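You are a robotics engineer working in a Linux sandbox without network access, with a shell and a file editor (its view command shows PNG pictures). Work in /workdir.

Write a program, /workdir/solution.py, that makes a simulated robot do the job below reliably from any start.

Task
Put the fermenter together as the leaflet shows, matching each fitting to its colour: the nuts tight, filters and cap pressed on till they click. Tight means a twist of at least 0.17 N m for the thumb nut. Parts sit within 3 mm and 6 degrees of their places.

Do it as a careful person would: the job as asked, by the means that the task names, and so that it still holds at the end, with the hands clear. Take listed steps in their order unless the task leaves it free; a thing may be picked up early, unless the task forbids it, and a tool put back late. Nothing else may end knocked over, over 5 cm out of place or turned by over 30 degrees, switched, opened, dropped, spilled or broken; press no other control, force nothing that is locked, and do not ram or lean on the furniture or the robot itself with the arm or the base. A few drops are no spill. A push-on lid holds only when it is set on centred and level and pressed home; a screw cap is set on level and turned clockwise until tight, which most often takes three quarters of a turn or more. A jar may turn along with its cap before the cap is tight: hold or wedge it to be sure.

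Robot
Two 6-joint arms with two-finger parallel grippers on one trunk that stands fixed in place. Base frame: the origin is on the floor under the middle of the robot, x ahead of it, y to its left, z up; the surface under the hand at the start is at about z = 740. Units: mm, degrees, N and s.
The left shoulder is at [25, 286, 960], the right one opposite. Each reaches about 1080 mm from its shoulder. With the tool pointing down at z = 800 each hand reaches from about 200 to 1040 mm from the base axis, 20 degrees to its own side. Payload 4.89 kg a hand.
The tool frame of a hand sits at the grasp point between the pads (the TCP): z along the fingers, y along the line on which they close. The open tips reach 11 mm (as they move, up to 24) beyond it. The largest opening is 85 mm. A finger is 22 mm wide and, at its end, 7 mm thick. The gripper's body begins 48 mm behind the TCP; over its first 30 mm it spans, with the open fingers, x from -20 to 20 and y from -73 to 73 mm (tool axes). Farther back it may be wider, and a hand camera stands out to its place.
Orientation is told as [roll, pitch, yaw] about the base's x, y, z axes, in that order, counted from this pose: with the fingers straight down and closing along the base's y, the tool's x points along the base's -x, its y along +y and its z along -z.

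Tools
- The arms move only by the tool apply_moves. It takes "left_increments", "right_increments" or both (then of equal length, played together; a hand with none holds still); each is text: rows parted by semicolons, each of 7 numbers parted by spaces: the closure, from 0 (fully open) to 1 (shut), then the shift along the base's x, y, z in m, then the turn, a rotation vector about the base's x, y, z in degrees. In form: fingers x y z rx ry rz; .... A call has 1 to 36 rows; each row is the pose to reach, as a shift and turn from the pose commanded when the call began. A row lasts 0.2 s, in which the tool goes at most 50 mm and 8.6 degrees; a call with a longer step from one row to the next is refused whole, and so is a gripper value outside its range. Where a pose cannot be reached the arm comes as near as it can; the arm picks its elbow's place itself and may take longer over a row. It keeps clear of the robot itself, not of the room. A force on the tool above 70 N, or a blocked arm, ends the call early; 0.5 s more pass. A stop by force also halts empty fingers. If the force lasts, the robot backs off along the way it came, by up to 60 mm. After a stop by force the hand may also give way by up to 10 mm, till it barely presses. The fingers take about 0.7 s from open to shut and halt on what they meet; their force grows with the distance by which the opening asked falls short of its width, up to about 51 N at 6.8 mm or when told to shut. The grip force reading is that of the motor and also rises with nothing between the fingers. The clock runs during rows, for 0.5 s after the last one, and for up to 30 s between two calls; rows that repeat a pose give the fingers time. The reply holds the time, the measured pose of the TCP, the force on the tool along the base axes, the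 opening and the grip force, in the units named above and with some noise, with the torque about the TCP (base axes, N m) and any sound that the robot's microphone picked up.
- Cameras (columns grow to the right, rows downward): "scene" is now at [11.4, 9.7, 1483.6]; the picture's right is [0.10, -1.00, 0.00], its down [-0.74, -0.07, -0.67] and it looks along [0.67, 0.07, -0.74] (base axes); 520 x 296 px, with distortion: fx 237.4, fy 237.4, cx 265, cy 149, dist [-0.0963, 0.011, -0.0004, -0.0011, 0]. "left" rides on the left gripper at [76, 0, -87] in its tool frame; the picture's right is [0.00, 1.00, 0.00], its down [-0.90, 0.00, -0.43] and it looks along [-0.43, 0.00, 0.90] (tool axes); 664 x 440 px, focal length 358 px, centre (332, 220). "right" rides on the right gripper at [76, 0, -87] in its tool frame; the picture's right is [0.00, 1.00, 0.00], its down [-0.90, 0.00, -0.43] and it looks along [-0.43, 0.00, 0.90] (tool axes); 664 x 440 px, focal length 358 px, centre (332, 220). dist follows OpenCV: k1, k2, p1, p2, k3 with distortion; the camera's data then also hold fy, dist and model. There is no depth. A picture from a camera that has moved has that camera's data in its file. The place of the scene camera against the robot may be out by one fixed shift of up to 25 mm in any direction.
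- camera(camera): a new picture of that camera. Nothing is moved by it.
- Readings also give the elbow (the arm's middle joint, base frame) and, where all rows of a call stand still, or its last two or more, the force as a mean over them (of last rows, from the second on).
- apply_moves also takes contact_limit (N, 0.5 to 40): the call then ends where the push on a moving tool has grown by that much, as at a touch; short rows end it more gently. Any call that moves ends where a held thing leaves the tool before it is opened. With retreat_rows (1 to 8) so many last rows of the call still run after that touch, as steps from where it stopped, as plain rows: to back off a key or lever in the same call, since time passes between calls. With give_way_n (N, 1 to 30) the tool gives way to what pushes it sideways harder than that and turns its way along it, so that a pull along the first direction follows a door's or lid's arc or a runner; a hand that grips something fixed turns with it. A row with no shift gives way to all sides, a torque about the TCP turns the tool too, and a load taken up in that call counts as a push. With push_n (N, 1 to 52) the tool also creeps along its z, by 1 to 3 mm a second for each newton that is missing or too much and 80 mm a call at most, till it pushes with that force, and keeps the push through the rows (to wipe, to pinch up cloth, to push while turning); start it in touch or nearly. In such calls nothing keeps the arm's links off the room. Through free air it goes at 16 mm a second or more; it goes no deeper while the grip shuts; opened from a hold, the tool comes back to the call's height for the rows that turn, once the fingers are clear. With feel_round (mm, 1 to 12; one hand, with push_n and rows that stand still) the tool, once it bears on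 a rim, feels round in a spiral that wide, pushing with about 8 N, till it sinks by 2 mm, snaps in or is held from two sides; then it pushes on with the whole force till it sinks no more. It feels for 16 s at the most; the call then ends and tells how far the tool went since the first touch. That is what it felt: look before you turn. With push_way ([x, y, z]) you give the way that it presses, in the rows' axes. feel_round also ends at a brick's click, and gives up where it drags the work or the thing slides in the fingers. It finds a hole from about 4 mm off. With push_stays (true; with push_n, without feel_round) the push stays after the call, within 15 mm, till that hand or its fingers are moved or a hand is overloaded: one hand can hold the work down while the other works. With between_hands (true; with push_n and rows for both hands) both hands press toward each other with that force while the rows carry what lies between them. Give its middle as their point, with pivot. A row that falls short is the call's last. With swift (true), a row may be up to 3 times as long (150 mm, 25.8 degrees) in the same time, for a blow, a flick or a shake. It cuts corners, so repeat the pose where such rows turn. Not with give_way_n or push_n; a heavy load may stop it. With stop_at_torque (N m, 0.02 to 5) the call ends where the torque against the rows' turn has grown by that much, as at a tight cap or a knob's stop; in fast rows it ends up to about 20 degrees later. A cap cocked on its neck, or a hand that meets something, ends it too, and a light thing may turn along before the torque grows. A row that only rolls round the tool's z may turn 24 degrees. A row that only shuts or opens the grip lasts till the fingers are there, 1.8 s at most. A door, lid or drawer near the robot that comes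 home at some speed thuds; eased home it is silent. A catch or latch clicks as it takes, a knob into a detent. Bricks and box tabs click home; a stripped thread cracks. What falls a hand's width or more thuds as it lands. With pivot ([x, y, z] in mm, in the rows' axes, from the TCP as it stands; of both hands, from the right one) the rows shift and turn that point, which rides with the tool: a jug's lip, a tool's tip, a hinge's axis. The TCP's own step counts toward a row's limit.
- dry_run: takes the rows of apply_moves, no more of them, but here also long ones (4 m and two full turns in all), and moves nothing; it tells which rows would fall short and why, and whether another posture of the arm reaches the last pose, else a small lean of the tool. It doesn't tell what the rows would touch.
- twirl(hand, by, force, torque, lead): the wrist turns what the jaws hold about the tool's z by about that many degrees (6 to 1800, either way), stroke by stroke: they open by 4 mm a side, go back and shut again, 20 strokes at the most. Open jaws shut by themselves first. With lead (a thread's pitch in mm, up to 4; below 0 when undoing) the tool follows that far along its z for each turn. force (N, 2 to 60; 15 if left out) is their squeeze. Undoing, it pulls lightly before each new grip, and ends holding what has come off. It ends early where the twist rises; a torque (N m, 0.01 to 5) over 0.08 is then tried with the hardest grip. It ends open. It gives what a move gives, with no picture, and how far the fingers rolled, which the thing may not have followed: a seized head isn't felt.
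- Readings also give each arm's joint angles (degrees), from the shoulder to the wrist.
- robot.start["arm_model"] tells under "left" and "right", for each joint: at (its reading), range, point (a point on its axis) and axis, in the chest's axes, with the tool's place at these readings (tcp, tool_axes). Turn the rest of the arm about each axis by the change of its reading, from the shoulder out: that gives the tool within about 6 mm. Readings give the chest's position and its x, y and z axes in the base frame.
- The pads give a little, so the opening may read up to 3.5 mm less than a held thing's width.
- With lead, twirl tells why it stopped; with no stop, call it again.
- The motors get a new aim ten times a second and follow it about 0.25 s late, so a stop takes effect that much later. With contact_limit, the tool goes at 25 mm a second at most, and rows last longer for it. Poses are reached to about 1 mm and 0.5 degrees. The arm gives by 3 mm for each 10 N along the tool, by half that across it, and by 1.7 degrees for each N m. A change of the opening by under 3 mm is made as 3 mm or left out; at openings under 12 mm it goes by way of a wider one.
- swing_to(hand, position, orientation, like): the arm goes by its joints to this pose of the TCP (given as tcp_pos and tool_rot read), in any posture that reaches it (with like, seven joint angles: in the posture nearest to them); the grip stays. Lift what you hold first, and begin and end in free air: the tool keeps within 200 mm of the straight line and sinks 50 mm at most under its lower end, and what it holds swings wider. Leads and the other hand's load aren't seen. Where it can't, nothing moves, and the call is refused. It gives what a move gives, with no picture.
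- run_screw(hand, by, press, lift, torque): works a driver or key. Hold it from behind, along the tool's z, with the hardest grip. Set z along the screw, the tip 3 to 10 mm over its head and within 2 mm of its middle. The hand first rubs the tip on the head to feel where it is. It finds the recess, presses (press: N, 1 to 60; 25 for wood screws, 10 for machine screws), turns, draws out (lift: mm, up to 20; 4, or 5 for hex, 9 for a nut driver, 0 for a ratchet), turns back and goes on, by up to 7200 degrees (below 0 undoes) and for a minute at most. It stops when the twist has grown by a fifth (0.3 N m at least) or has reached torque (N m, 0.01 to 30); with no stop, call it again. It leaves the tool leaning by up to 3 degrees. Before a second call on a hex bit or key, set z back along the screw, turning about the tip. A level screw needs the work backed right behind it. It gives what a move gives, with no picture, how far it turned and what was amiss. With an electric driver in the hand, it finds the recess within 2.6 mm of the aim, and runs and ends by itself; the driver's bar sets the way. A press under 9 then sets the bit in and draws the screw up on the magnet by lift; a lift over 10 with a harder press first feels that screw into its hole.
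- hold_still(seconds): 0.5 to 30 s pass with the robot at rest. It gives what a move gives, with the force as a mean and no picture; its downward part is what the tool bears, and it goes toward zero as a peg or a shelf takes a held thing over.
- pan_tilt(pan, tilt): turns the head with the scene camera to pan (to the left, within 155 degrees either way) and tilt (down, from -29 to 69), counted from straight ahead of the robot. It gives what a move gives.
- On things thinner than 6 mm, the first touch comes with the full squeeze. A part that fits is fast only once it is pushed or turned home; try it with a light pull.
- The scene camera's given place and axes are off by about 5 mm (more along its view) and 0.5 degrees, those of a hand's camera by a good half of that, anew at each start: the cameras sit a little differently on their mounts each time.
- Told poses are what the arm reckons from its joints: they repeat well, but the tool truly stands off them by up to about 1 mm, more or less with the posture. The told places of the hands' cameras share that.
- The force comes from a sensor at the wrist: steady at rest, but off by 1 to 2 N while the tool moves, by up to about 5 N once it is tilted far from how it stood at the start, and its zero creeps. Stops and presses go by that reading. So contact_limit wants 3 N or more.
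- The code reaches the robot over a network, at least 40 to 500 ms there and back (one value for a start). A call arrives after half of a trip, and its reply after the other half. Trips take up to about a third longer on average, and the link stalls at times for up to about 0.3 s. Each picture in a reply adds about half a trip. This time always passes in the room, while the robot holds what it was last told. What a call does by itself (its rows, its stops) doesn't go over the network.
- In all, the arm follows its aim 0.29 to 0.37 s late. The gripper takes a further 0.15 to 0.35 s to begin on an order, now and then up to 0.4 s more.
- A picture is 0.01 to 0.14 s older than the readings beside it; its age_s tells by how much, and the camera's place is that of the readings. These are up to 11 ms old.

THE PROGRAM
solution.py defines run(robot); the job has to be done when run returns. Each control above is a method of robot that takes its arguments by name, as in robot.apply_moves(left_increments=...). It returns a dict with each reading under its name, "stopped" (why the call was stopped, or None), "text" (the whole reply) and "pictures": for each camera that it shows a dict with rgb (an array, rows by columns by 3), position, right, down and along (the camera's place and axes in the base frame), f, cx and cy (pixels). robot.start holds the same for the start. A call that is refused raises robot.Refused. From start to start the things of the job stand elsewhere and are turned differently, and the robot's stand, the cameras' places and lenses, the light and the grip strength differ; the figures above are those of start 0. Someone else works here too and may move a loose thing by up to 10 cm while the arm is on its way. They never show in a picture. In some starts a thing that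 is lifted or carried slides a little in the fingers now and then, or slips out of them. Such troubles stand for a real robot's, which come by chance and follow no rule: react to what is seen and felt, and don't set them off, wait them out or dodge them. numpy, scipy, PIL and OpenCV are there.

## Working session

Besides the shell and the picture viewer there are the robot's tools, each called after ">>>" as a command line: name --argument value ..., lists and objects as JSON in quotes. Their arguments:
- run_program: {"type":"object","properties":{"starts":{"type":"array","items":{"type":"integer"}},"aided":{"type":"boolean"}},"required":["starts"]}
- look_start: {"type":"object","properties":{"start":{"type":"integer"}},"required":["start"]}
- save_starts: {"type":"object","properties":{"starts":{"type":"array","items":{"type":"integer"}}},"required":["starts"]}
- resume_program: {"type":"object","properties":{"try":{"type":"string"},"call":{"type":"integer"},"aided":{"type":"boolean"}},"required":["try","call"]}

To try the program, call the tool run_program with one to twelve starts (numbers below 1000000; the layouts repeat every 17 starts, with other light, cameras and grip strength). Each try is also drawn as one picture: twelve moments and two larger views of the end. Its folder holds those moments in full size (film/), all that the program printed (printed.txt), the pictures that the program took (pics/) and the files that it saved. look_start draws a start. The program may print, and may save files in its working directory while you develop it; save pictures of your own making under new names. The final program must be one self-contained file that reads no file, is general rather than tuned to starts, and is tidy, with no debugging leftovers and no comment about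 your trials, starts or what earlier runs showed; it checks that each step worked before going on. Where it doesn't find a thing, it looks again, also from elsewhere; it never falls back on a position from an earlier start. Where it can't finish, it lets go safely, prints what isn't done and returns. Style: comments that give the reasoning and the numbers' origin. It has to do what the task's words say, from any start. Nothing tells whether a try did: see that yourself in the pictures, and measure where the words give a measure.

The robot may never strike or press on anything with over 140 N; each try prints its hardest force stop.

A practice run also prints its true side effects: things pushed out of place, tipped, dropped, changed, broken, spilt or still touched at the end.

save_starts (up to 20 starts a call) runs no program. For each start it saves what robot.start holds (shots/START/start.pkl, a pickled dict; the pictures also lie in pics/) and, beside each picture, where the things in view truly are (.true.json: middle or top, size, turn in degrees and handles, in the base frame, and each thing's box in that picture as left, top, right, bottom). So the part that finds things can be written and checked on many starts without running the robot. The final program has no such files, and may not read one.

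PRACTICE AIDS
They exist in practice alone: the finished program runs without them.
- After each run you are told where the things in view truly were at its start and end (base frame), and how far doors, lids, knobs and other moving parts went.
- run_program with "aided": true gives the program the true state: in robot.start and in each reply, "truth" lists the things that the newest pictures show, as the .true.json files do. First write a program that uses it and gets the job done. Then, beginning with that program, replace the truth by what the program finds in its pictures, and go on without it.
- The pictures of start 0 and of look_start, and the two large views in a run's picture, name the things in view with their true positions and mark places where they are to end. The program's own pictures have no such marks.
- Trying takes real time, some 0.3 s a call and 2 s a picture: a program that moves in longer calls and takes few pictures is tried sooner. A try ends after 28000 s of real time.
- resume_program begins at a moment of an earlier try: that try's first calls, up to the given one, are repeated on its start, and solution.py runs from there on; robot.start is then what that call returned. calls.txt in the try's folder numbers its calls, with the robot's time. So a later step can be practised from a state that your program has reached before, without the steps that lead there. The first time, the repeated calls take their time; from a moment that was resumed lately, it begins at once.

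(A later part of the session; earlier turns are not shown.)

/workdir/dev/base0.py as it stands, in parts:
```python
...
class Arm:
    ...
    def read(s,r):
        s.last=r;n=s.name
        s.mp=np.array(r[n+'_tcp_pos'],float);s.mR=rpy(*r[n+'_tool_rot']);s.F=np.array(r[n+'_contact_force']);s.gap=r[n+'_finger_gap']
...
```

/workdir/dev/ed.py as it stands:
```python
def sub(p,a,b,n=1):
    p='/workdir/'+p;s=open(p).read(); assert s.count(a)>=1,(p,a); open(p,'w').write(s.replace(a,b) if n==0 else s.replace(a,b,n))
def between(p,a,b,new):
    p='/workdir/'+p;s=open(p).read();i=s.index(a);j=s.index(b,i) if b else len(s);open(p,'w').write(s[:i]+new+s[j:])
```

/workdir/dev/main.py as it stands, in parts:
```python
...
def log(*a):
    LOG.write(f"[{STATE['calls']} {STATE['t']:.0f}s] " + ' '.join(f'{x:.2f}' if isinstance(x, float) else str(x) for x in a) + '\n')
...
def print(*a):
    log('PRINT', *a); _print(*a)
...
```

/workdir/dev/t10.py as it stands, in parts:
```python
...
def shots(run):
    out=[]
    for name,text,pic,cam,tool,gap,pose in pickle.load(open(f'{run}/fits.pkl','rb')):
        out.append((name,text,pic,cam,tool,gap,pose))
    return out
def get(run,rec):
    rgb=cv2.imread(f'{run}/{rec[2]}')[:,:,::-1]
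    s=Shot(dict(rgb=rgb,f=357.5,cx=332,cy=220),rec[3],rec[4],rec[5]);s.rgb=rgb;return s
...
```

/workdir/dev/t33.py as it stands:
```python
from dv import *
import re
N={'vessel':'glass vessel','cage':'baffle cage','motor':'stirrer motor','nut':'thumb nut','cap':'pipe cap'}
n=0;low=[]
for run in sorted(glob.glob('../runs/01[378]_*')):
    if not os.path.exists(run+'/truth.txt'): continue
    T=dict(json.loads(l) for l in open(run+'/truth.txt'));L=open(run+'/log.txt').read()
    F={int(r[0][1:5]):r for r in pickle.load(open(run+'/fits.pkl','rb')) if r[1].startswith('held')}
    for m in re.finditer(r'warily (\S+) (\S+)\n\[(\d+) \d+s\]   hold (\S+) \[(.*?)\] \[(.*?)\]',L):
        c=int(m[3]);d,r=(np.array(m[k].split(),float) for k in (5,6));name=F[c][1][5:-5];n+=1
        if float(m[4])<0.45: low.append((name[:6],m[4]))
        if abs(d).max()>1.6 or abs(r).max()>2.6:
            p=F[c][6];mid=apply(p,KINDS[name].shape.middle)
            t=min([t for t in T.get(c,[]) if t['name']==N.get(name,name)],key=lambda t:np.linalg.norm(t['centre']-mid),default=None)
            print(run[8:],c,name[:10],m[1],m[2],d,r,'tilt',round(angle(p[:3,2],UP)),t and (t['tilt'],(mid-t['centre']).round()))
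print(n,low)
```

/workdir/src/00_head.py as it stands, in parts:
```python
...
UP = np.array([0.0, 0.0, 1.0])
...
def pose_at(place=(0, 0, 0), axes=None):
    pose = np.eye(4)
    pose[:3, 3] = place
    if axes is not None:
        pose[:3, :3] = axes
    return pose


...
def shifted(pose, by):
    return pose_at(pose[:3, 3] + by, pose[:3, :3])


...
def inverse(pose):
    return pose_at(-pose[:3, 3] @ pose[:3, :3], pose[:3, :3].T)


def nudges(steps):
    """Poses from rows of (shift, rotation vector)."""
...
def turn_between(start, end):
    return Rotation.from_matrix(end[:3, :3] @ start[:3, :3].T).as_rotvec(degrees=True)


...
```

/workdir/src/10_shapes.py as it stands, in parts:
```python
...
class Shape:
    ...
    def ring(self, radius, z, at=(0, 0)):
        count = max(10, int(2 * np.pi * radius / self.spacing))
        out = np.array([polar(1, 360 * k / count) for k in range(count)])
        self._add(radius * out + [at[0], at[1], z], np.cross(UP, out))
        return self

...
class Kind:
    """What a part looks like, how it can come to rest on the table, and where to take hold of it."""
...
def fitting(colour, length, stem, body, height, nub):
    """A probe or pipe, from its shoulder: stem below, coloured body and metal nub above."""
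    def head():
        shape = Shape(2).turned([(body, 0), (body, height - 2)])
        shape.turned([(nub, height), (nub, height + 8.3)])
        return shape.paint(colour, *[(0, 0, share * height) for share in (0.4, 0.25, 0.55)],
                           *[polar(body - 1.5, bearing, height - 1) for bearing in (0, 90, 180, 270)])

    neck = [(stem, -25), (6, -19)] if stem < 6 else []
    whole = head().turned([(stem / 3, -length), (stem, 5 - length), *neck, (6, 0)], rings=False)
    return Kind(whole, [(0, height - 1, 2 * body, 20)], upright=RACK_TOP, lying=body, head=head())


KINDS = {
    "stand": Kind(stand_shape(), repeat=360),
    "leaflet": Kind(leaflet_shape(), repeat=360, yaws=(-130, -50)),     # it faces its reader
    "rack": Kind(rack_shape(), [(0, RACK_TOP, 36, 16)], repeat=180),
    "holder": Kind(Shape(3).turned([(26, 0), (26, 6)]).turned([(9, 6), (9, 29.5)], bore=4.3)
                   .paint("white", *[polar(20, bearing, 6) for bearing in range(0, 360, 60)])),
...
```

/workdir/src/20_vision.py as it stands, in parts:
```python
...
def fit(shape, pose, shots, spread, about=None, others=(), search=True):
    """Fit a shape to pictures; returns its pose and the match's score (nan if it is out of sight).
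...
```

View /workdir/v/a.png

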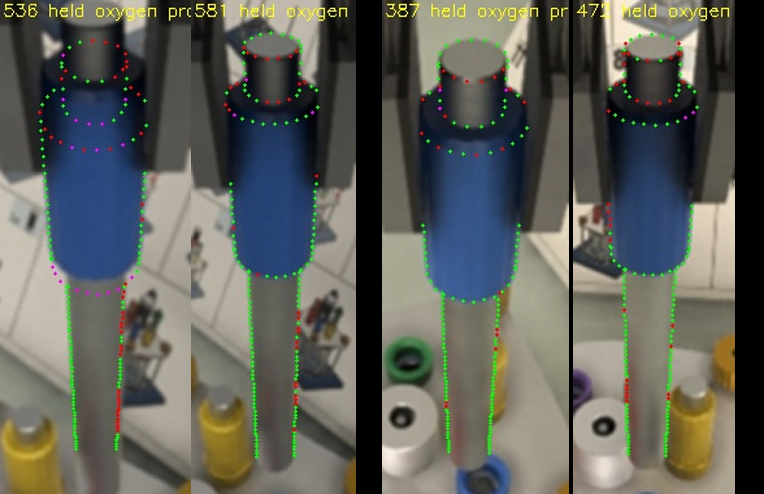

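```bash
cd /workdir/dev && sed -i "s#if not os.path.exists(run+'/truth.txt')#if not os.path.exists(run+'/fits.pkl') or '013_start106' in run#" t33.py && python3 t33.py | sed 's/array//; s/_start/_/'
```

```text
017_112 448 exhaust co 0.54 0.61 [1.1 0.  1. ] [ 0.3 -3.   0. ] tilt 3 (0, ([ 0., -0., -1.]))
018_0 128 head plate 0.83 0.82 [-0.2 -0.   0.3] [-0.  -1.5  3.8] tilt 1 (1, ([ 3., -1.,  0.]))
018_146 536 oxygen pro 0.51 0.60 [ 3.6 -0.1  4.7] [-0.3 -7.1  0.1] tilt 7 (0, ([ 5.,  3., -6.]))
018_146 548 oxygen pro 0.51 0.65 [-0.1 -0.2  3.1] [-0.5  4.9  0. ] tilt 5 (7, ([ 1., -2., -9.]))
018_146 554 oxygen pro 0.49 0.58 [ 2.9 -0.1  7.6] [ 0.  -0.7 -0. ] tilt 1 (1, ([  1.,  -1., -17.]))
018_4 94 cage 0.56 0.57 [-0.2 -0.   2.3] [ 0.1 -0.2 -0.2] tilt 0 (0, ([-0.,  1., -1.]))
018_4 546 air filter 0.54 0.64 [-1.   0.   2.7] [-0.   1.   0.1] tilt 89 None
286 [('cap', '0.30'), ('air fi', '0.39'), ('air fi', '0.07'), ('air fi', '0.06'), ('air fi', '0.07'), ('air pi', '0.42'), ('air pi', '0.41'), ('air fi', '0.41'), ('oxygen', '0.42')]
```

```bash
cd /workdir/dev && cat > t34.py <<'E'
from t10 import *
import re,dv,collections
from multiprocessing import Pool
dv.log=lambda *a:None
cases=[]
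for run in sorted(glob.glob('../runs/01[78]_*')):
    L=open(run+'/log.txt').read();F={int(r[0][1:5]):r for r in shots(run) if r[1].startswith('held')}
    for m in re.finditer(r'gripped .*\n.*warily (\S+) (\S+)\n\[(\d+) \d+s\]   hold (\S+) \[(.*?)\] \[(.*?)\]',L):
        c=int(m[3]);d,r=(np.array(m[k].split(),float) for k in (5,6));name=F[c][1][5:-5]
        if KINDS[name].shape.foot<0 or len(sys.argv)>1: cases.append((run,name,F[c],d,r))
def one(case):
    run,name,rec,d,r=case;s=get(run,rec);about=s.tool@pose_at((0,0,16));K=KINDS[name]
    exp=about@inverse(nudges(np.r_[d,r])[0])@inverse(about)@rec[6];out=[]
    for e in (exp,shifted(exp,UP*5)):
      for sp in ((1, 0.4, 1, 1, 1.5, 1), (5, 0.5, 5, 2, 8, 2)):
        p,sc=fit(K.shape,e,[s],sp,about);out+=[sc,(turn_between(exp,p)@about[:3,:3])[1],(p-exp)[2,3]]
    return name,out
R=collections.defaultdict(list)
for n,o in Pool(2).map(one,cases): R[n].append(o)
for n,v in R.items():
    v=np.array(v);gain=v[:,3]-v[:,0];wrong=(abs(v[:,4])>3)|(abs(v[:,5])>2.5);g2=v[:,9]-v[:,6];need=abs(v[:,8])>2
    print(f'{n[:10]:10} {len(v)} score {v[:,0].min():.2f} {np.median(v[:,0]):.2f} swing {v[:,1].mean():.1f}+-{v[:,1].std():.1f} max {abs(v[:,1]).max():.1f} dz {v[:,2].mean():.1f} false gain',np.sort(gain[wrong])[::-1][:3],'| slid 5: gain',np.sort(g2[need])[:4],'found',(abs(v[:,11])<2).sum())
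E
python3 t34.py; cat > e1.py <<'E'
from ed import *
sub('src/10_shapes.py','''(6, 0)], rings=False)
    return Kind(whole''','''(6, 0)], rings=False)
    whole.spacing = 0.7                 # the tip tells more than the long sides, so it gets more points
    whole.ring(stem, stem - 1 - length).spacing = 5
    return Kind(whole''')
E
python3 e1.py; python3 t34.py
```

```text
temperatur 11 score 0.46 0.68 swing 0.3+-0.4 max 1.0 dz 0.2 false gain [-0.1] | slid 5: gain [-0.01  0.01  0.03  0.05] found 11
oxygen pro 12 score 0.42 0.53 swing 0.2+-0.5 max 1.1 dz 0.2 false gain [0.12 0.07 0.02] | slid 5: gain [-0.06 -0.01  0.03  0.03] found 11
acidity pr 11 score 0.59 0.66 swing 0.6+-0.4 max 1.3 dz 0.3 false gain [-0.02] | slid 5: gain [-0.05 -0.04  0.02  0.02] found 11
sampling p 11 score 0.49 0.61 swing 0.3+-0.3 max 0.6 dz 0.3 false gain [] | slid 5: gain [-0.01  0.    0.01  0.01] found 11
exhaust co 11 score 0.46 0.51 swing -0.7+-0.9 max 2.8 dz -0.0 false gain [0.04 0.04 0.03] | slid 5: gain [-0.02 -0.01 -0.    0.02] found 8
air pipe   11 score 0.41 0.46 swing -0.0+-0.4 max 0.8 dz -0.0 false gain [ 0.08  0.02 -0.03] | slid 5: gain [0.   0.01 0.03 0.04] found 10
temperatur 11 score 0.45 0.67 swing -0.3+-0.2 max 0.7 dz 0.5 false gain [] | slid 5: gain [-0.01  0.01  0.02  0.03] found 10
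oxygen pro 12 score 0.44 0.55 swing 0.3+-0.3 max 0.7 dz 0.2 false gain [-0.   -0.06] | slid 5: gain [-0.15 -0.03 -0.    0.01] found 11
acidity pr 11 score 0.60 0.66 swing 0.4+-0.3 max 0.8 dz 0.3 false gain [] | slid 5: gain [-0.16  0.    0.03  0.04] found 10
sampling p 11 score 0.46 0.61 swing -0.3+-0.1 max 0.6 dz 0.4 false gain [] | slid 5: gain [0.01 0.02 0.02 0.03] found 9
exhaust co 11 score 0.47 0.55 swing -0.4+-0.8 max 1.9 dz -0.3 false gain [0.02 0.02 0.01] | slid 5: gain [-0.01  0.03  0.06  0.06] found 10
air pipe   11 score 0.33 0.47 swing -0.5+-0.3 max 1.1 dz 0.1 false gain [ 0.06  0.05 -0.01] | slid 5: gain [0.   0.01 0.03 0.04] found 11
```

```bash
cd /workdir && ls && wc -l src/*.py && cat dev/build.sh && cat src/00_head.py src/10_shapes.py
```

```text
dev
pics
runs
shots
solution.py
src
src_run010
src_run017
start0
v
  100 src/00_head.py
  292 src/10_shapes.py
  286 src/20_vision.py
  245 src/30_arm.py
  192 src/40_bench.py
   41 src/45_steps.py
  241 src/50_work.py
  108 src/55_wrench.py
  336 src/60_job.py
 1841 total
#!/bin/bash
# build.sh final | build.sh LAST [state.pkl]
cd /workdir
if [ "$1" = final ]; then cat src/*.py | grep -v '# dev$' > solution.py
else cat src/*.py dev/main.py > solution.py; echo "LAST = ${1:-99}" >> solution.py; python3 dev/modes.py $MODES >> solution.py
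 if [ -n "$2" ]; then python3 -c "
import sys,pickle;b=open('$2','rb').read();print('RESUME = \"%s\"'%b.hex());print('call',pickle.loads(b)['calls'],file=sys.stderr)" >> solution.py; else echo "RESUME = None" >> solution.py; fi
fi
python3 -m py_compile solution.py && rm -rf __pycache__
"""Put the bench fermenter together as its leaflet shows.

Order (leaflet steps 2 to 11): vessel, baffle cage, stirrer, gasket, head plate, four thumb
nuts, three probes, two pipes and the cooler, cap and two filters, motor.

Every part is handled alike.  Its wire model is fitted to the edges in the hand cameras'
pictures; an arm and a grasp are chosen that reach, and keep clear, at both ends of the way; the
part is measured again between the fingers, set down by feel, and looked at in its place.

Units are mm, degrees and N.  A pose is a 4 x 4 matrix in the base frame.  The parts' sizes are
read off pictures of the kit; those of the hand come from the robot's description.
"""
import itertools
from dataclasses import dataclass, replace
from functools import cached_property, lru_cache

import cv2
import numpy as np
from scipy.spatial.transform import Rotation

UP = np.array([0.0, 0.0, 1.0])
FINGERS_DOWN = np.diag([-1.0, 1.0, -1.0])       # the tool's axes at orientation [0, 0, 0]


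class Setback(Exception):
    """A step did not work out; the message says what was seen or felt."""


# ---------------------------------------------------------------------------------- geometry

def pose_at(place=(0, 0, 0), axes=None):
    pose = np.eye(4)
    pose[:3, 3] = place
    if axes is not None:
        pose[:3, :3] = axes
    return pose


def turn(yaw=0.0, pitch=0.0, roll=0.0):
    return Rotation.from_euler("xyz", [roll, pitch, yaw], degrees=True).as_matrix()


def shifted(pose, by):
    return pose_at(pose[:3, 3] + by, pose[:3, :3])


def apply(pose, points):
    return np.asarray(points, float) @ pose[:3, :3].T + pose[:3, 3]


def inverse(pose):
    return pose_at(-pose[:3, 3] @ pose[:3, :3], pose[:3, :3].T)


def nudges(steps):
    """Poses from rows of (shift, rotation vector)."""
    steps = np.atleast_2d(steps)
    poses = np.tile(np.eye(4), (len(steps), 1, 1))
    poses[:, :3, :3] = Rotation.from_rotvec(steps[:, 3:], degrees=True).as_matrix()
    poses[:, :3, 3] = steps[:, :3]
    return poses


def turn_between(start, end):
    return Rotation.from_matrix(end[:3, :3] @ start[:3, :3].T).as_rotvec(degrees=True)


def blend(start, end, share):
    axes = Rotation.from_rotvec(share * turn_between(start, end), degrees=True).as_matrix()
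    return pose_at(start[:3, 3] + share * (end - start)[:3, 3], axes @ start[:3, :3])


def distance(first, second):
    return float(np.linalg.norm(first[:3, 3] - second[:3, 3]))


def angle(first, second):
    return float(np.degrees(np.arccos(np.clip(first @ second, -1, 1))))


def heading(vector):
    return float(np.degrees(np.arctan2(vector[1], vector[0])))


def polar(radius, bearing, z=0.0):
    return np.array([radius * np.cos(np.radians(bearing)), radius * np.sin(np.radians(bearing)), z])


def wrap(degrees):
    return (degrees + 180) % 360 - 180


def unit(vectors):
    return vectors / np.maximum(np.linalg.norm(vectors, axis=-1, keepdims=True), 1e-9)


def behind_box(points, eye, corners):
    """Which points have the box with these two opposite corners between them and the eye."""
    cuts = (np.array(corners)[:, None] - points) / (eye - points + 1e-9)
    return np.maximum(cuts.min(0).max(1), 0) < np.minimum(cuts.max(0).min(1), 1)


# ------------------------------------------------------------------------------------ shapes

class Shape:
    """A wire model: turned bodies along z, straight edges, and spots of known colour."""

    def __init__(self, spacing, see_through=False):
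        self.spacing = spacing          # between the points at which edges are sampled
        self.see_through = see_through
        self.cones = []                 # x, y, z0, r0, z1, r1, bore
        self.bulk = []                  # more such cones, without edges, around what juts out
        self.blocks = []                # x, y, half length, half width, top; without edges, too
        self.spots = []                 # point, colour
        self.points = np.zeros((0, 3))
        self.tangents = np.zeros((0, 3))

    def _add(self, points, tangents):
        self.points = np.vstack([self.points, points])
        self.tangents = np.vstack([self.tangents, np.broadcast_to(tangents, points.shape)])

    def ring(self, radius, z, at=(0, 0)):
        count = max(10, int(2 * np.pi * radius / self.spacing))
        out = np.array([polar(1, 360 * k / count) for k in range(count)])
        self._add(radius * out + [at[0], at[1], z], np.cross(UP, out))
        return self

    def turned(self, profile, at=(0, 0), bore=0.0, rings=True):
        """A body with this (radius, z) outline, listed upwards."""
        for (r0, z0), (r1, z1) in zip(profile, profile[1:]):
            if z1 > z0:
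                self.cones.append((at[0], at[1], z0, r0, z1, r1, bore))
        for radius, z in profile if rings else ():
            self.ring(radius, z, at)
        if bore and rings:
            self.ring(bore, profile[-1][1], at)
        return self

    def line(self, *corners):
        for start, end in zip(np.array(corners, float), np.array(corners[1:], float)):
            self._add(self._between(start, end), unit(end - start))
        return self

    def rectangle(self, x, y, z):
        return self.line((-x, -y, z), (x, -y, z), (x, y, z), (-x, y, z), (-x, -y, z))

    def paint(self, colour, *points):
        self.spots += [(np.array(point, float), colour) for point in points]
        return self

    def _between(self, start, end):
        count = max(1, round(np.linalg.norm(end - start) / self.spacing))
        return start + np.outer((np.arange(count) + 0.5) / count, end - start)

    @cached_property
    def foot(self):
        return min([*self.points[:, 2], *(cone[2] for cone in self.cones)])

    @cached_property
    def top(self):
        return max([*self.points[:, 2], *(cone[4] for cone in self.cones)])

    @cached_property
    def middle(self):
        return UP * (self.foot + self.top) / 2

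    @cached_property
    def radius(self):
        return float(np.linalg.norm(self.points[:, :2], axis=1).max())

    @cached_property
    def hull(self):
        """Points on its outside, to keep it off other things while it is carried."""
        return np.array([polar(radius, bearing, z) + (x, y, 0) for x, y, z0, r0, z1, r1, _ in self.cones + self.bulk
                         for radius, z in np.linspace((r0, z0), (r1, z1), 2 + int(z1 - z0) // 25)
                         for bearing in range(0, 360, 30 if radius > 15 else 90)] + list(self.points[::4]))

    def hides(self, points, eye, roughly=False):
        """Which points have one of the bodies between them and the eye (all in own axes)."""
        hidden = np.zeros(len(points), bool)
        for x, y, length, width, top in roughly * self.blocks:
            hidden |= behind_box(points, eye, [(x - length, y - width, 0), (x + length, y + width, top - 2)])
        if self.see_through or not self.cones:
            return hidden
        x, y, z0, r0, z1, r1, bore = np.array(self.cones + roughly * self.bulk).T[:, :, None]
        ray = eye - points
        rise = np.where(np.abs(ray[:, 2]) < 1e-6, 1e-6, ray[:, 2])
        skin = 0.15                     # bodies are shrunk so that they don't hide their own rims
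        ends = np.clip([(z0 + skin - points[:, 2]) / rise, (z1 - skin - points[:, 2]) / rise], 0, 1)
        enter, leave = ends.min(0), ends.max(0)
        px, py = points[:, 0] - x, points[:, 1] - y
        nearest = -(px * ray[:, 0] + py * ray[:, 1]) / (ray[:, 0] ** 2 + ray[:, 1] ** 2 + 1e-9)
        along = np.array([enter, np.clip(nearest, enter, leave), leave])
        radial = np.hypot(px + along * ray[:, 0], py + along * ray[:, 1])
        outer = r0 + (r1 - r0) * (points[:, 2] + along * rise - z0) / (z1 - z0)
        return hidden | ((leave > enter) & (radial < outer - skin).any(0) & (radial.max(0) > bore + skin)).any(0)

    def edges(self, eye):
        """Points and tangents of the creases and outlines that show from the eye (own axes)."""
        points, tangents = [self.points], [self.tangents]
        for x, y, z0, r0, z1, r1, _ in self.cones:
            away = eye[:2] - (x, y)
            cosine = (r0 + (r1 - r0) * (eye[2] - z0) / (z1 - z0)) / max(np.hypot(*away), 1e-6)
            for side in (1, -1) if abs(cosine) < 1 else ():
                bearing = heading(away) + side * np.degrees(np.arccos(cosine))
                low, high = polar(r0, bearing, z0), polar(r1, bearing, z1)
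                points.append(self._between(low, high) + (x, y, 0))
                tangents.append(np.broadcast_to(unit(high - low), points[-1].shape))
        points, tangents = np.vstack(points), np.vstack(tangents)
        shown = ~self.hides(points, eye)
        return points[shown], tangents[shown]


# The stand's axes: origin on the table under the vessel's seat, y towards the wide pair of rods.
RODS = [polar(72, bearing)[:2] for bearing in (35, 235, 145, 305)]      # listed crosswise
ROD_TOP = 142.0
PORTS = {colour: polar(34, 60 * k)[:2]
         for k, colour in enumerate(("yellow", "green", "purple", "orange", "red", "blue"))}
PORT_HEIGHT = 16.0      # above the head plate's underside
RACK_TOP = 114.0        # the fittings hang in the rack by their shoulders


def stand_shape():
    shape = Shape(5).turned([(60, 18), (60, 35)], bore=54, rings=False).ring(60, 35)
    shape.rectangle(85, 78, 18)
    for rod in RODS:
        shape.turned([(3, 24.5), (3, ROD_TOP)], rod, rings=False).ring(6, 24.5, rod)
    shape.blocks.append((0, 0, 85, 78, 18))
    return shape.paint("navy", *[(x, y, 18) for x in (-75, 75) for y in (-68, -25, 10, 68)])


def plate_shape():
    shape = Shape(3).turned([(13, 6), (13, 32)], rings=False).ring(13, 32).ring(4.6, 32)
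    shape.cones.append((0, 0, 0, 62, 6, 62, 0))
    for colour, port in PORTS.items():
        shape.turned([(10, 6), (10, PORT_HEIGHT)], port, bore=7.8, rings=False)
        shape.ring(10, 6.5, port).ring(10, PORT_HEIGHT, port).ring(6.2, 14.8, port)
        shape.paint(colour, *[polar(8.3, bearing, PORT_HEIGHT) + (*port, 0) for bearing in (0, 180)])
    for rod in RODS:
        shape.ring(3.5, 6, rod)
    shape.line((-41, -70, 6), (41, -70, 6))
    for side in (1, -1):
        shape.line((side * 52.1, -60.9, 6), (side * 69.8, 39.4, 6))
        shape.line((side * 61, 52.1, 6), (side * 11, 62, 6))
    shape.bulk += [(0, 0, 0, 72, 6, 72, 0)] + [(*0.8 * rod, 0, 26, 6, 26, 0) for rod in RODS]
    return shape


def cage_shape():
    shape = Shape(4).turned([(48.5, 77), (48.5, 85)], bore=44.8).ring(44.8, 77)
    shape.turned([(49, 0), (49, 6)], bore=44.8, rings=False).ring(49, 6).ring(44.8, 6)
    shape.turned([(7.5, 6), (7.5, 49)], bore=6.2, rings=False).ring(7.5, 49).ring(4.1, 47)
    for bearing in (0, 120, 240):
        shape.line(polar(42, bearing, 6), polar(42, bearing, 90), polar(49, bearing, 90))
        shape.blocks.append((*polar(45.5, bearing)[:2], 2.5, 2.5, 90))
        for side in (90, -90):
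            edge = polar(3, bearing + side, 4)
            shape.line(polar(9, bearing) + edge, polar(42, bearing) + edge)
    return shape


def stirrer_shape(blades=True):
    """From the blunt foot upwards; two six-bladed wheels, the longer end of the shaft on top.

    Lying, it rests on its blades; upright they may be turned any way, and are left out.
    """
    shape = Shape(2).turned([(2, 0), (4, 4), (4, 99), (1.7, 106)], rings=False).ring(1.7, 106)
    for z in (37, 59):
        for bearing in range(30, 360, 60) if blades else ():
            shape.line(polar(10, bearing, z - 5), polar(20, bearing, z - 5),
                       polar(20, bearing, z + 5), polar(10, bearing, z + 5))
        shape.cones += [(0, 0, z - 1, 14, z + 1, 14, 0), (0, 0, z - 5, 6, z + 5, 6, 0)]
        shape.bulk.append((0, 0, z - 5, 20, z + 5, 20, 0))
    return shape if blades else shape.ring(14, 60)


def stirrer_ends():
    """Only its ends tell which way round it lies: the pointed one is 10 mm the longer."""
    shape = Shape(0.7).turned([(2, 0), (4, 4)], rings=False).ring(2, 0)
    return shape.turned([(4, 95), (4, 99), (1.7, 106)], rings=False).ring(1.7, 106), 48


def filter_shape(colour):
    shape = Shape(1.5).turned([(7, 0), (7, 11), (8.4, 11), (10.9, 13.5), (10.9, 26.8), (8.4, 29.3),
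                               (3.5, 29.3), (3.5, 37.7)])
    return shape.paint(colour, (0, 0, 21), (0, 0, 4), (0, 7, 21), (0, -7, 21), (0, 0, 34))


def leaflet_shape():
    """The A3 board leans back by 30 degrees; its lower right frames, with the top view, mark it."""
    def at(across, up):
        return across, up * 0.5, 4 + up * 0.866

    shape = Shape(7).line(at(-60, 0), at(210, 0), at(210, 95))
    shape.line(at(84, 12), at(158, 12), at(158, 80), at(84, 80), at(84, 12))
    shape.line(at(-60, 95), at(200, 95)).line(at(40, 7), at(40, 95))
    shape.blocks += [(0, 150, 212, 150 - up * 0.5, 4 + (up + 20) * 0.866) for up in range(0, 300, 20)]
    shape.paint("navy", at(89, 30), at(153, 30))
    return shape.paint("purple", at(113, 58)).paint("green", at(128, 58))


def pads_shape(gap, tip):
    """Both finger pads in tool axes, as the hand's camera sees them: 22 x 37.6, rubber on metal."""
    shape = Shape(1)
    corner = [(5.7 + 5.3 * np.cos(a), 5.3 - 5.3 * np.sin(a)) for a in np.radians(range(0, 91, 18))]
    outline = [(11, 6.6, 5.3), (11, 6.6, 37.6), (11, 0, 37.6), (-11, 0, 37.6),
               *[(-x, 0, up) for x, up in corner], *[(x, 0, up) for x, up in corner[:1:-1]],
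               (corner[2][0], 6.6, corner[2][1])]
    for side, edge in itertools.product((1, -1), (outline, [(11, 1.5, 5.3), (11, 1.5, 37.6)])):
        shape.line(*[(x, side * (gap / 2 + out), tip - up) for x, out, up in edge])
    return shape


def rack_shape():
    shape = Shape(3).rectangle(135, 17.6, RACK_TOP)
    for k in range(6):
        shape.ring(6.5, RACK_TOP, (45 * (k - 2.5), 0))
    shape.blocks += [(0, 0, 137, 20, RACK_TOP), (0, 0, 136, 32, 7)]
    return shape


class Kind:
    """What a part looks like, how it can come to rest on the table, and where to take hold of it."""

    def __init__(self, shape, grips=(), upright=0.0, lying=None, repeat=0, head=None, yaws=None, ends=None,
                 flips=False):
        self.shape = shape
        self.head = head or shape       # what there is to go by while it stands in a hole
        self.grips = grips              # how far off its axis, upper end, width, length between the pads
        self.repeat = repeat            # the turn after which it looks the same; 0 if round
        self.yaws = yaws or (0, repeat)         # the turns in which it is looked for when upright
        # What tells its two ends apart, and the height about which the rest of it is symmetric.
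        self.ends, self.waist = ends or (shape, shape.middle[2])
        self.rests = {}                 # the first is how it is laid out, the others how it may fall
        if upright is not None:
            self.rests["upright"] = pose_at(UP * upright)
        if lying is not None:
            self.rests["lying"] = pose_at(UP * lying, turn(pitch=90)) @ pose_at(-shape.middle)
        if flips:
            self.rests["upright"], self.rests["upside down"] = np.eye(4), pose_at(UP * shape.top, turn(roll=180))

    def looks(self, pose):
        """The model of what shows of it when it rests in this pose."""
        return self.head if pose[2, 2] > 0.9 else self.shape


def fitting(colour, length, stem, body, height, nub):
    """A probe or pipe, from its shoulder: stem below, coloured body and metal nub above."""
    def head():
        shape = Shape(2).turned([(body, 0), (body, height - 2)])
        shape.turned([(nub, height), (nub, height + 8.3)])
        return shape.paint(colour, *[(0, 0, share * height) for share in (0.4, 0.25, 0.55)],
                           *[polar(body - 1.5, bearing, height - 1) for bearing in (0, 90, 180, 270)])

    neck = [(stem, -25), (6, -19)] if stem < 6 else []
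    whole = head().turned([(stem / 3, -length), (stem, 5 - length), *neck, (6, 0)], rings=False)
    whole.spacing = 0.7                 # the tip tells more than the long sides, so it gets more points
    whole.ring(stem, stem - 1 - length).spacing = 5
    return Kind(whole, [(0, height - 1, 2 * body, 20)], upright=RACK_TOP, lying=body, head=head())


KINDS = {
    "stand": Kind(stand_shape(), repeat=360),
    "leaflet": Kind(leaflet_shape(), repeat=360, yaws=(-130, -50)),     # it faces its reader
    "rack": Kind(rack_shape(), [(0, RACK_TOP, 36, 16)], repeat=180),
    "holder": Kind(Shape(3).turned([(26, 0), (26, 6)]).turned([(9, 6), (9, 29.5)], bore=4.3)
                   .paint("white", *[polar(20, bearing, 6) for bearing in range(0, 360, 60)])),
    "vessel": Kind(Shape(5, see_through=True).turned([(53, 0), (53, 95), (57, 95), (57, 100)], bore=50, rings=False)
                   .ring(57, 100).ring(50, 100).ring(50, 4), [(52.9, 100, 8.2, 22)]),
    "cage": Kind(cage_shape(), [(0, 49, 15, 12), (46, 85, 5, 14)], repeat=120),
    "stirrer": Kind(stirrer_shape(), [(0, 91, 8, 16), (0, 24, 8, 16)], upright=None, lying=17.6,
                    head=stirrer_shape(blades=False), ends=stirrer_ends()),
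    "gasket": Kind(Shape(5).turned([(61, 0), (61, 10)], bore=48)
                   .paint("red", *[polar(55, bearing, 10) for bearing in range(0, 360, 45)]),
                   [(53.9, 10, 14.2, 8)]),
    "head plate": Kind(plate_shape(), [(0, 32, 26, 13.5)], repeat=360),
    "nut": Kind(Shape(1.5).turned([(7.5, 0), (7.5, 6)]).turned([(11.7, 6), (11.7, 18)]).ring(4.4, 0).ring(3.3, 18)
                .paint("brass", *[polar(8, bearing, 17) for bearing in range(0, 360, 60)]),
                [(0, 18, 23.6, 13)], lying=11.7, flips=True),
    "temperature probe": fitting("yellow", 92, 3, 8.85, 34, 5),
    "oxygen probe": fitting("blue", 96, 6, 8.85, 40, 5),
    "acidity probe": fitting("red", 96, 6, 8.85, 40, 5),
    "sampling pipe": fitting("orange", 84, 3, 8.85, 30, 3.5),
    "exhaust cooler": fitting("purple", 28, 6, 10, 52, 3.5),
    "air pipe": fitting("green", 104, 3, 8.85, 30, 3.5),
    "cap": Kind(Shape(1.2).turned([(8, 0), (8, 16), (6, 18)]).ring(4.4, 0)
                .paint("orange", (0, 0, 9), *[polar(4, bearing, 16) for bearing in (0, 120, 240)]),
                [(0, 17, 16, 13)], lying=8, flips=True),
    "exhaust filter": Kind(filter_shape("purple"), [(0, 27, 22, 14)], upright=None, lying=11, flips=True),
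    "air filter": Kind(filter_shape("green"), [(0, 27, 22, 14)], upright=None, lying=11, flips=True),
    "motor": Kind(Shape(3).turned([(17, 0), (17, 20), (17, 78), (17, 84), (15, 86)]), [(0, 85, 34, 22)], lying=17),
}
```

```bash
cd /workdir && cat src/20_vision.py
```

```text
# ------------------------------------------------------------------------------------ vision

DIRECTIONS = 8          # edges are sorted into this many orientations

# Hue (degrees) and least saturation of each paint, once the table is balanced to its pale green.
TABLE_COLOUR = np.array([146.0, 152.0, 138.0])
HUES = {"red": (-15, 16, 0.45), "orange": (14, 33, 0.55), "brass": (28, 56, 0.45),
        "yellow": (40, 62, 0.5), "green": (105, 165, 0.35), "blue": (200, 232, 0.45),
        "navy": (190, 240, 0.2), "purple": (250, 295, 0.25)}


def tip_reach(gap):
    """How far the tips stand beyond the TCP: the pads swing on 57 mm links."""
    return np.sqrt(57.15 ** 2 - (gap / 2 - 5.9) ** 2) - 32.65


def told_camera(picture):
    axes = np.column_stack([picture[key] for key in ("right", "down", "along")])
    return pose_at(picture["position"], Rotation.from_matrix(axes).as_matrix())


class Shot:
    """A hand camera's picture, with the poses of the camera and of the hand that carries it."""

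    def __init__(self, picture, camera, tool=None, gap=None):
        self.camera, self.tool, self.gap = camera, tool, gap
        self.focal = picture["f"]
        self.centre = np.array([picture["cx"], picture["cy"]]) - 0.5
        self.image = cv2.GaussianBlur(np.asarray(picture["rgb"], np.float32), (0, 0), 0.8)
        self.size = np.array(self.image.shape[1::-1])

    def project(self, points, camera=None):
        camera = self.camera if camera is None else camera
        local = (points - camera[:3, 3]) @ camera[:3, :3]
        return self.centre + self.focal * local[..., :2] / np.maximum(local[..., 2:], 1.0)

    def on_level(self, pixels, z):
        """Where the rays through these pixels come down to the height z."""
        rays = np.c_[(pixels - self.centre) / self.focal, np.ones(len(pixels))] @ self.camera[:3, :3].T
        eye = self.camera[:3, 3]
        return eye + rays * ((z - eye[2]) / np.minimum(rays[:, 2:], -1e-3))

    def cells(self, pixels):
        """Row and column indices."""
        index = np.clip(np.rint(pixels), 0, self.size - 1).astype(int)
        return index[..., 1], index[..., 0]

    def shows(self, points):
        """Which points lie in the frame and not behind a finger."""
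        pixels = self.project(points)
        shown = ((pixels > 3) & (pixels < self.size - 4)).all(1)
        if self.gap is None:
            return shown
        points, eye = (apply(inverse(self.tool), places) for places in (points, self.camera[:3, 3]))
        tip, pad = tip_reach(self.gap), self.gap / 2
        finger = [((-12, pad - 0.3, tip - 38), (12, pad + 8, tip + 1)),
                  ((-8, pad + 7, tip - 40), (8, pad + 14, tip - 5)),
                  ((-20, pad - 2, tip - 90), (20, pad + 34, tip - 36))]
        for box, side in itertools.product(finger, (1, -1)):
            shown &= ~behind_box(points, eye, np.array(box) * (1, side, 1))
        return shown

    @cached_property
    def slopes(self):
        """The gradient of the colour channel that changes most, in grey levels per pixel."""
        across, down = (cv2.Sobel(self.image, cv2.CV_32F, *order) / 8 for order in ((1, 0), (0, 1)))
        channel = np.argmax(across ** 2 + down ** 2, axis=2)[..., None]
        return [np.take_along_axis(slope, channel, 2)[..., 0] for slope in (across, down)]

    @cached_property
    def faintest(self):
        """The weakest gradient that stands out from this picture's grain."""
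        return max(1.6, 2.6 * float(np.percentile(np.hypot(*self.slopes), 40)))

    @cached_property
    def edge_distance(self):
        """For each orientation, every pixel's distance to the nearest such edge."""
        across, down = self.slopes
        edges = cv2.Canny((across * 16).astype(np.int16), (down * 16).astype(np.int16),
                          16 * self.faintest, 26 * self.faintest, L2gradient=True) > 0
        direction = np.arctan2(down, across) * DIRECTIONS / np.pi
        maps = []
        for k in range(DIRECTIONS):
            alike = np.abs((direction - k + DIRECTIONS / 2) % DIRECTIONS - DIRECTIONS / 2) < 1.15
            maps.append(cv2.distanceTransform((~(edges & alike)).astype(np.uint8), cv2.DIST_L2, 3))
        return np.minimum(maps, 100)

    @cached_property
    def colours(self):
        """A mask for each paint.  The table fills most of the view and gives the white balance."""
        pixels = self.image[::4, ::4].reshape(-1, 3)
        table = np.median(pixels[pixels[:, 1] > 0.6 * np.percentile(pixels[:, 1], 70)], axis=0)
        balanced = (self.image * (TABLE_COLOUR / table)).astype(np.float32)
        hue, saturation, value = cv2.split(cv2.cvtColor(balanced, cv2.COLOR_RGB2HSV))
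        masks = {name: ((hue - low) % 360 < high - low) & (saturation > least) & (value > 25)
                 for name, (low, high, least) in HUES.items()}
        masks["brass"] |= (self.image[..., :2].min(2) > 225) & (saturation > 0.1)       # glare
        masks["white"] = (value > 110) & (saturation < 0.2) & (balanced[..., 0] > 0.99 * balanced[..., 1])
        return masks

    def find_edges(self, pixels, normals, reach):
        """Offset along each normal to the likeliest edge within reach, and a weight for it."""
        steps = np.arange(-reach - 1, reach + 1.1, 0.5)
        lines = (pixels[:, None] + steps[:, None] * normals[:, None]).astype(np.float32)
        profile = cv2.remap(self.image, lines[..., 0], lines[..., 1], cv2.INTER_CUBIC,
                            borderMode=cv2.BORDER_REPLICATE)
        slope = np.sqrt(((profile[:, 2:] - profile[:, :-2]) ** 2).mean(2))
        before, here, after = slope[:, :-2], slope[:, 1:-1], slope[:, 2:]
        steps = steps[2:-2]
        peaks = (here >= before) & (here > after) & (here > 0.7 * self.faintest)
        best = (np.arange(len(pixels)),
                np.argmax(peaks * np.sqrt(here) * np.exp(-(steps / reach) ** 2), axis=1))
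        bend = np.minimum(before[best] - 2 * here[best] + after[best], -1e-6)
        offsets = steps[best[1]] + np.clip(0.25 * (before[best] - after[best]) / bend, -0.5, 0.5)
        return offsets, peaks[best] * np.minimum(1, here[best] / (3 * self.faintest))


class Outline:
    """The edges that a shape should show in one shot when it stands near a given pose."""

    def __init__(self, shape, pose, shot, others=()):
        self.shape, self.shot = shape, shot
        eye = shot.camera[:3, 3]

        def in_sight(points):
            shown = shot.shows(points)
            for other, place in others:
                back = inverse(place)
                shown &= ~other.hides(apply(back, points), apply(back, eye), roughly=True)
            return shown

        points, tangents = shape.edges(apply(inverse(pose), eye))
        shown = in_sight(apply(pose, np.vstack([points] + [spot for spot, _ in shape.spots])))
        self.spots = list(itertools.compress(shape.spots, shown[len(points):]))
        shown = shown[:len(points)]
        self.share = float(shown.mean())
        self.points = points[shown]
        along = unit(self.pixels(pose, 0.1 * tangents[shown]) - self.pixels(pose))
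        self.normals = along[:, ::-1] * (1, -1)
        direction = np.arctan2(self.normals[:, 1], self.normals[:, 0]) * DIRECTIONS / np.pi
        self.directions = np.rint(direction).astype(int) % DIRECTIONS

    def pixels(self, pose, offset=0.0, camera=None):
        return self.shot.project(apply(pose, self.points + offset), camera)

    def _cells(self, poses, points):
        return self.shot.cells(self.shot.project(
            points @ poses[:, :3, :3].transpose(0, 2, 1) + poses[:, None, :3, 3]))

    def scores(self, poses, slack, most=90):
        """For each pose, how well edges (to within slack pixels) and colours agree: 0 to 1."""
        if not len(self.points):
            return np.zeros(len(poses))
        some = np.unique(np.linspace(0, len(self.points) - 1, most).astype(int))
        cells, directions = self._cells(poses, self.points[some]), self.directions[some]
        along, across = (np.exp(-0.5 * (self.shot.edge_distance[(way, *cells)] / slack) ** 2).mean(1)
                         for way in (directions, (directions + DIRECTIONS // 2) % DIRECTIONS))
        # Print and clutter have edges in every direction, so crossing edges count against a match.
        score = along - 0.3 * across
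        if self.spots:
            rows, columns = self._cells(poses, np.array([spot for spot, _ in self.spots]))
            wrong = sum(~self.shot.colours[colour][rows[:, k], columns[:, k]] for k, (_, colour) in enumerate(self.spots))
            score *= 1 - 0.7 * wrong / max(len(self.spots), len(self.shape.spots) / 2)  # a few may just be covered
        return score

    def match(self, pose, reach):
        """Pair each point with an edge of the picture."""
        pixels = self.pixels(pose)
        offsets, self.weights = self.shot.find_edges(pixels, self.normals, reach)
        self.found = pixels + offsets[:, None] * self.normals

    def misses(self, pose, camera=None):
        """Distance in pixels from each point to the edge that it is paired with."""
        return ((self.pixels(pose, camera=camera) - self.found) * self.normals).sum(1)


def fit(shape, pose, shots, spread, about=None, others=(), search=True):
    """Fit a shape to pictures; returns its pose and the match's score (nan if it is out of sight).

    spread says how far it may be off: three shifts and three turns in the axes of the pose
    `about` (by default the base's axes at the shape's middle), 0 for those that are known.
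    others are (shape, pose) pairs that may stand in front of it.
    """
    spread = np.array(spread, float)
    about = pose_at(apply(pose, shape.middle)) if about is None else about
    local = inverse(about) @ pose
    free = np.flatnonzero(spread)

    def posed(steps):
        return about @ nudges(steps) @ local

    def outlines(step):
        views = [Outline(shape, posed(step)[0], shot, others) for shot in shots]
        return [view for view in views if len(view.points) >= 12]

    def scores(views, steps, slack, most=90):
        poses = posed(steps)
        return np.average([view.scores(poses, slack, most) for view in views], axis=0,
                          weights=[len(view.points) for view in views])

    step = np.zeros(6)
    scatter = np.random.default_rng(0).normal(size=(150 * len(free), 6))
    scatter[0] = 0
    for scale, slack in ((1.2, 3.0), (0.5, 2.0), (0.2, 1.2)) if search else ():
        views = outlines(step)
        if not views:
            return pose, np.nan
        steps = step + scale * spread * scatter
        unlikely = 0.004 * ((steps[:, free] / spread[free]) ** 2).sum(1)
        step = steps[np.argmax(scores(views, steps, slack) - unlikely)]

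    for reach in (3.0, 2.0, 1.5):
        views = outlines(step)
        if not views:
            return pose, np.nan
        for view in views:
            view.match(posed(step)[0], reach)
        weights = np.concatenate([view.weights for view in views])
        weights *= min(1, 60 / (weights.sum() + 1e-9))          # neighbouring points share their errors
        trials = posed(np.vstack([step, step + 0.01 * np.eye(6)[free]]))
        misses, *probed = (np.concatenate([view.misses(trial) for view in views]) for trial in trials)
        slopes = (np.array(probed) - misses).T / 0.01
        change = np.zeros(len(free))
        for _ in range(5):              # least squares, reweighted so that stray edges drop out
            trust = weights / (1 + ((misses + slopes @ change) / (0.3 * reach)) ** 2)
            change = -np.linalg.solve(slopes.T * trust @ slopes + np.diag(spread[free] ** -2),
                                      slopes.T @ (trust * misses) + step[free] / spread[free] ** 2)
        step[free] += change
    return posed(step)[0], float(scores(views, step, 1.2, 400)[0])


def fit_warily(shape, pose, shots, usual, mishap, about=None, others=()):
    """Fit within the usual spread, unless the wider one of a mishap gives a clearly better match."""
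    near, far = (fit(shape, pose, shots, spread, about, others) for spread in (usual, mishap))
    log("    warily", round(near[1], 2), round(far[1], 2))  # dev
    return far if far[1] > near[1] + 0.08 else near


def detect(kind, rest, shot, table, height_doubt, count=1):
    """Search a whole picture for a part that rests so on the table; returns (score, pose) pairs."""
    shape = kind.looks(rest)
    first, last = kind.yaws if abs(rest[2, 2]) > 0.9 else (0, 360)
    extent = np.linalg.norm(apply(rest, shape.points)[:, :2], axis=1).max()
    yaw_step = float(np.clip(np.degrees(6 / extent), 3, 20))    # moves the far edges by 6 mm
    stances = [pose_at(UP * table, turn(yaw)) @ rest for yaw in np.arange(first, last + 1, yaw_step)]

    # Only such pixels are tried as have the first spot's colour or, for bare metal and glass, as
    # lie on an edge.
    if shape.spots:
        anchor, likely = shape.spots[0][0], shot.colours[shape.spots[0][1]]
    else:
        anchor, likely = shape.points[np.argmax(apply(rest, shape.points)[:, 2])], shot.edge_distance.min(0) < 3
    pixels = 3 * np.argwhere(likely[::3, ::3])[:, ::-1]
    places = shot.on_level(pixels, table + apply(rest, anchor)[2])
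    near = (np.linalg.norm(places - shot.camera[:3, 3], axis=1) < 750) & shot.shows(places)
    places, tiles = places[near], (pixels[near] // 110) @ (1, 100)

    candidates = []
    for tile in np.unique(tiles):       # within a tile the part looks much the same everywhere
        spots = places[tiles == tile]
        for stance in stances:
            poses = np.tile(stance, (len(spots), 1, 1))
            poses[:, :3, 3] += spots - apply(stance, anchor)
            view = Outline(shape, poses[len(poses) // 2], shot)
            if view.share > 0.3:
                scores = view.scores(poses, 2.5, 40)
                candidates += [(scores[k], poses[k]) for k in np.argsort(-scores)[:1 + 20 * (count > 1)]]

    def distinct(matches, limit, by_turn):
        kept = []
        for score, pose in sorted(matches, key=lambda match: -match[0]):
            if len(kept) < limit and all(
                    np.linalg.norm(apply(pose, shape.middle) - apply(other, shape.middle)) > 12
                    or by_turn and np.linalg.norm(turn_between(pose, other)) > 25 for _, other in kept):
                kept.append((score, pose))
        return kept

    results = []
    for score, pose in distinct(candidates, count + 4, True):
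        if score > 0.25:
            pose, score = fit(shape, pose, [shot], (3, 3, height_doubt, 0, 0, yaw_step * (last > first) / 2))
            if score > 0 and Outline(shape, pose, shot).share > 0.55:
                results.append((score, pose))
    return distinct(results, count, False)
```

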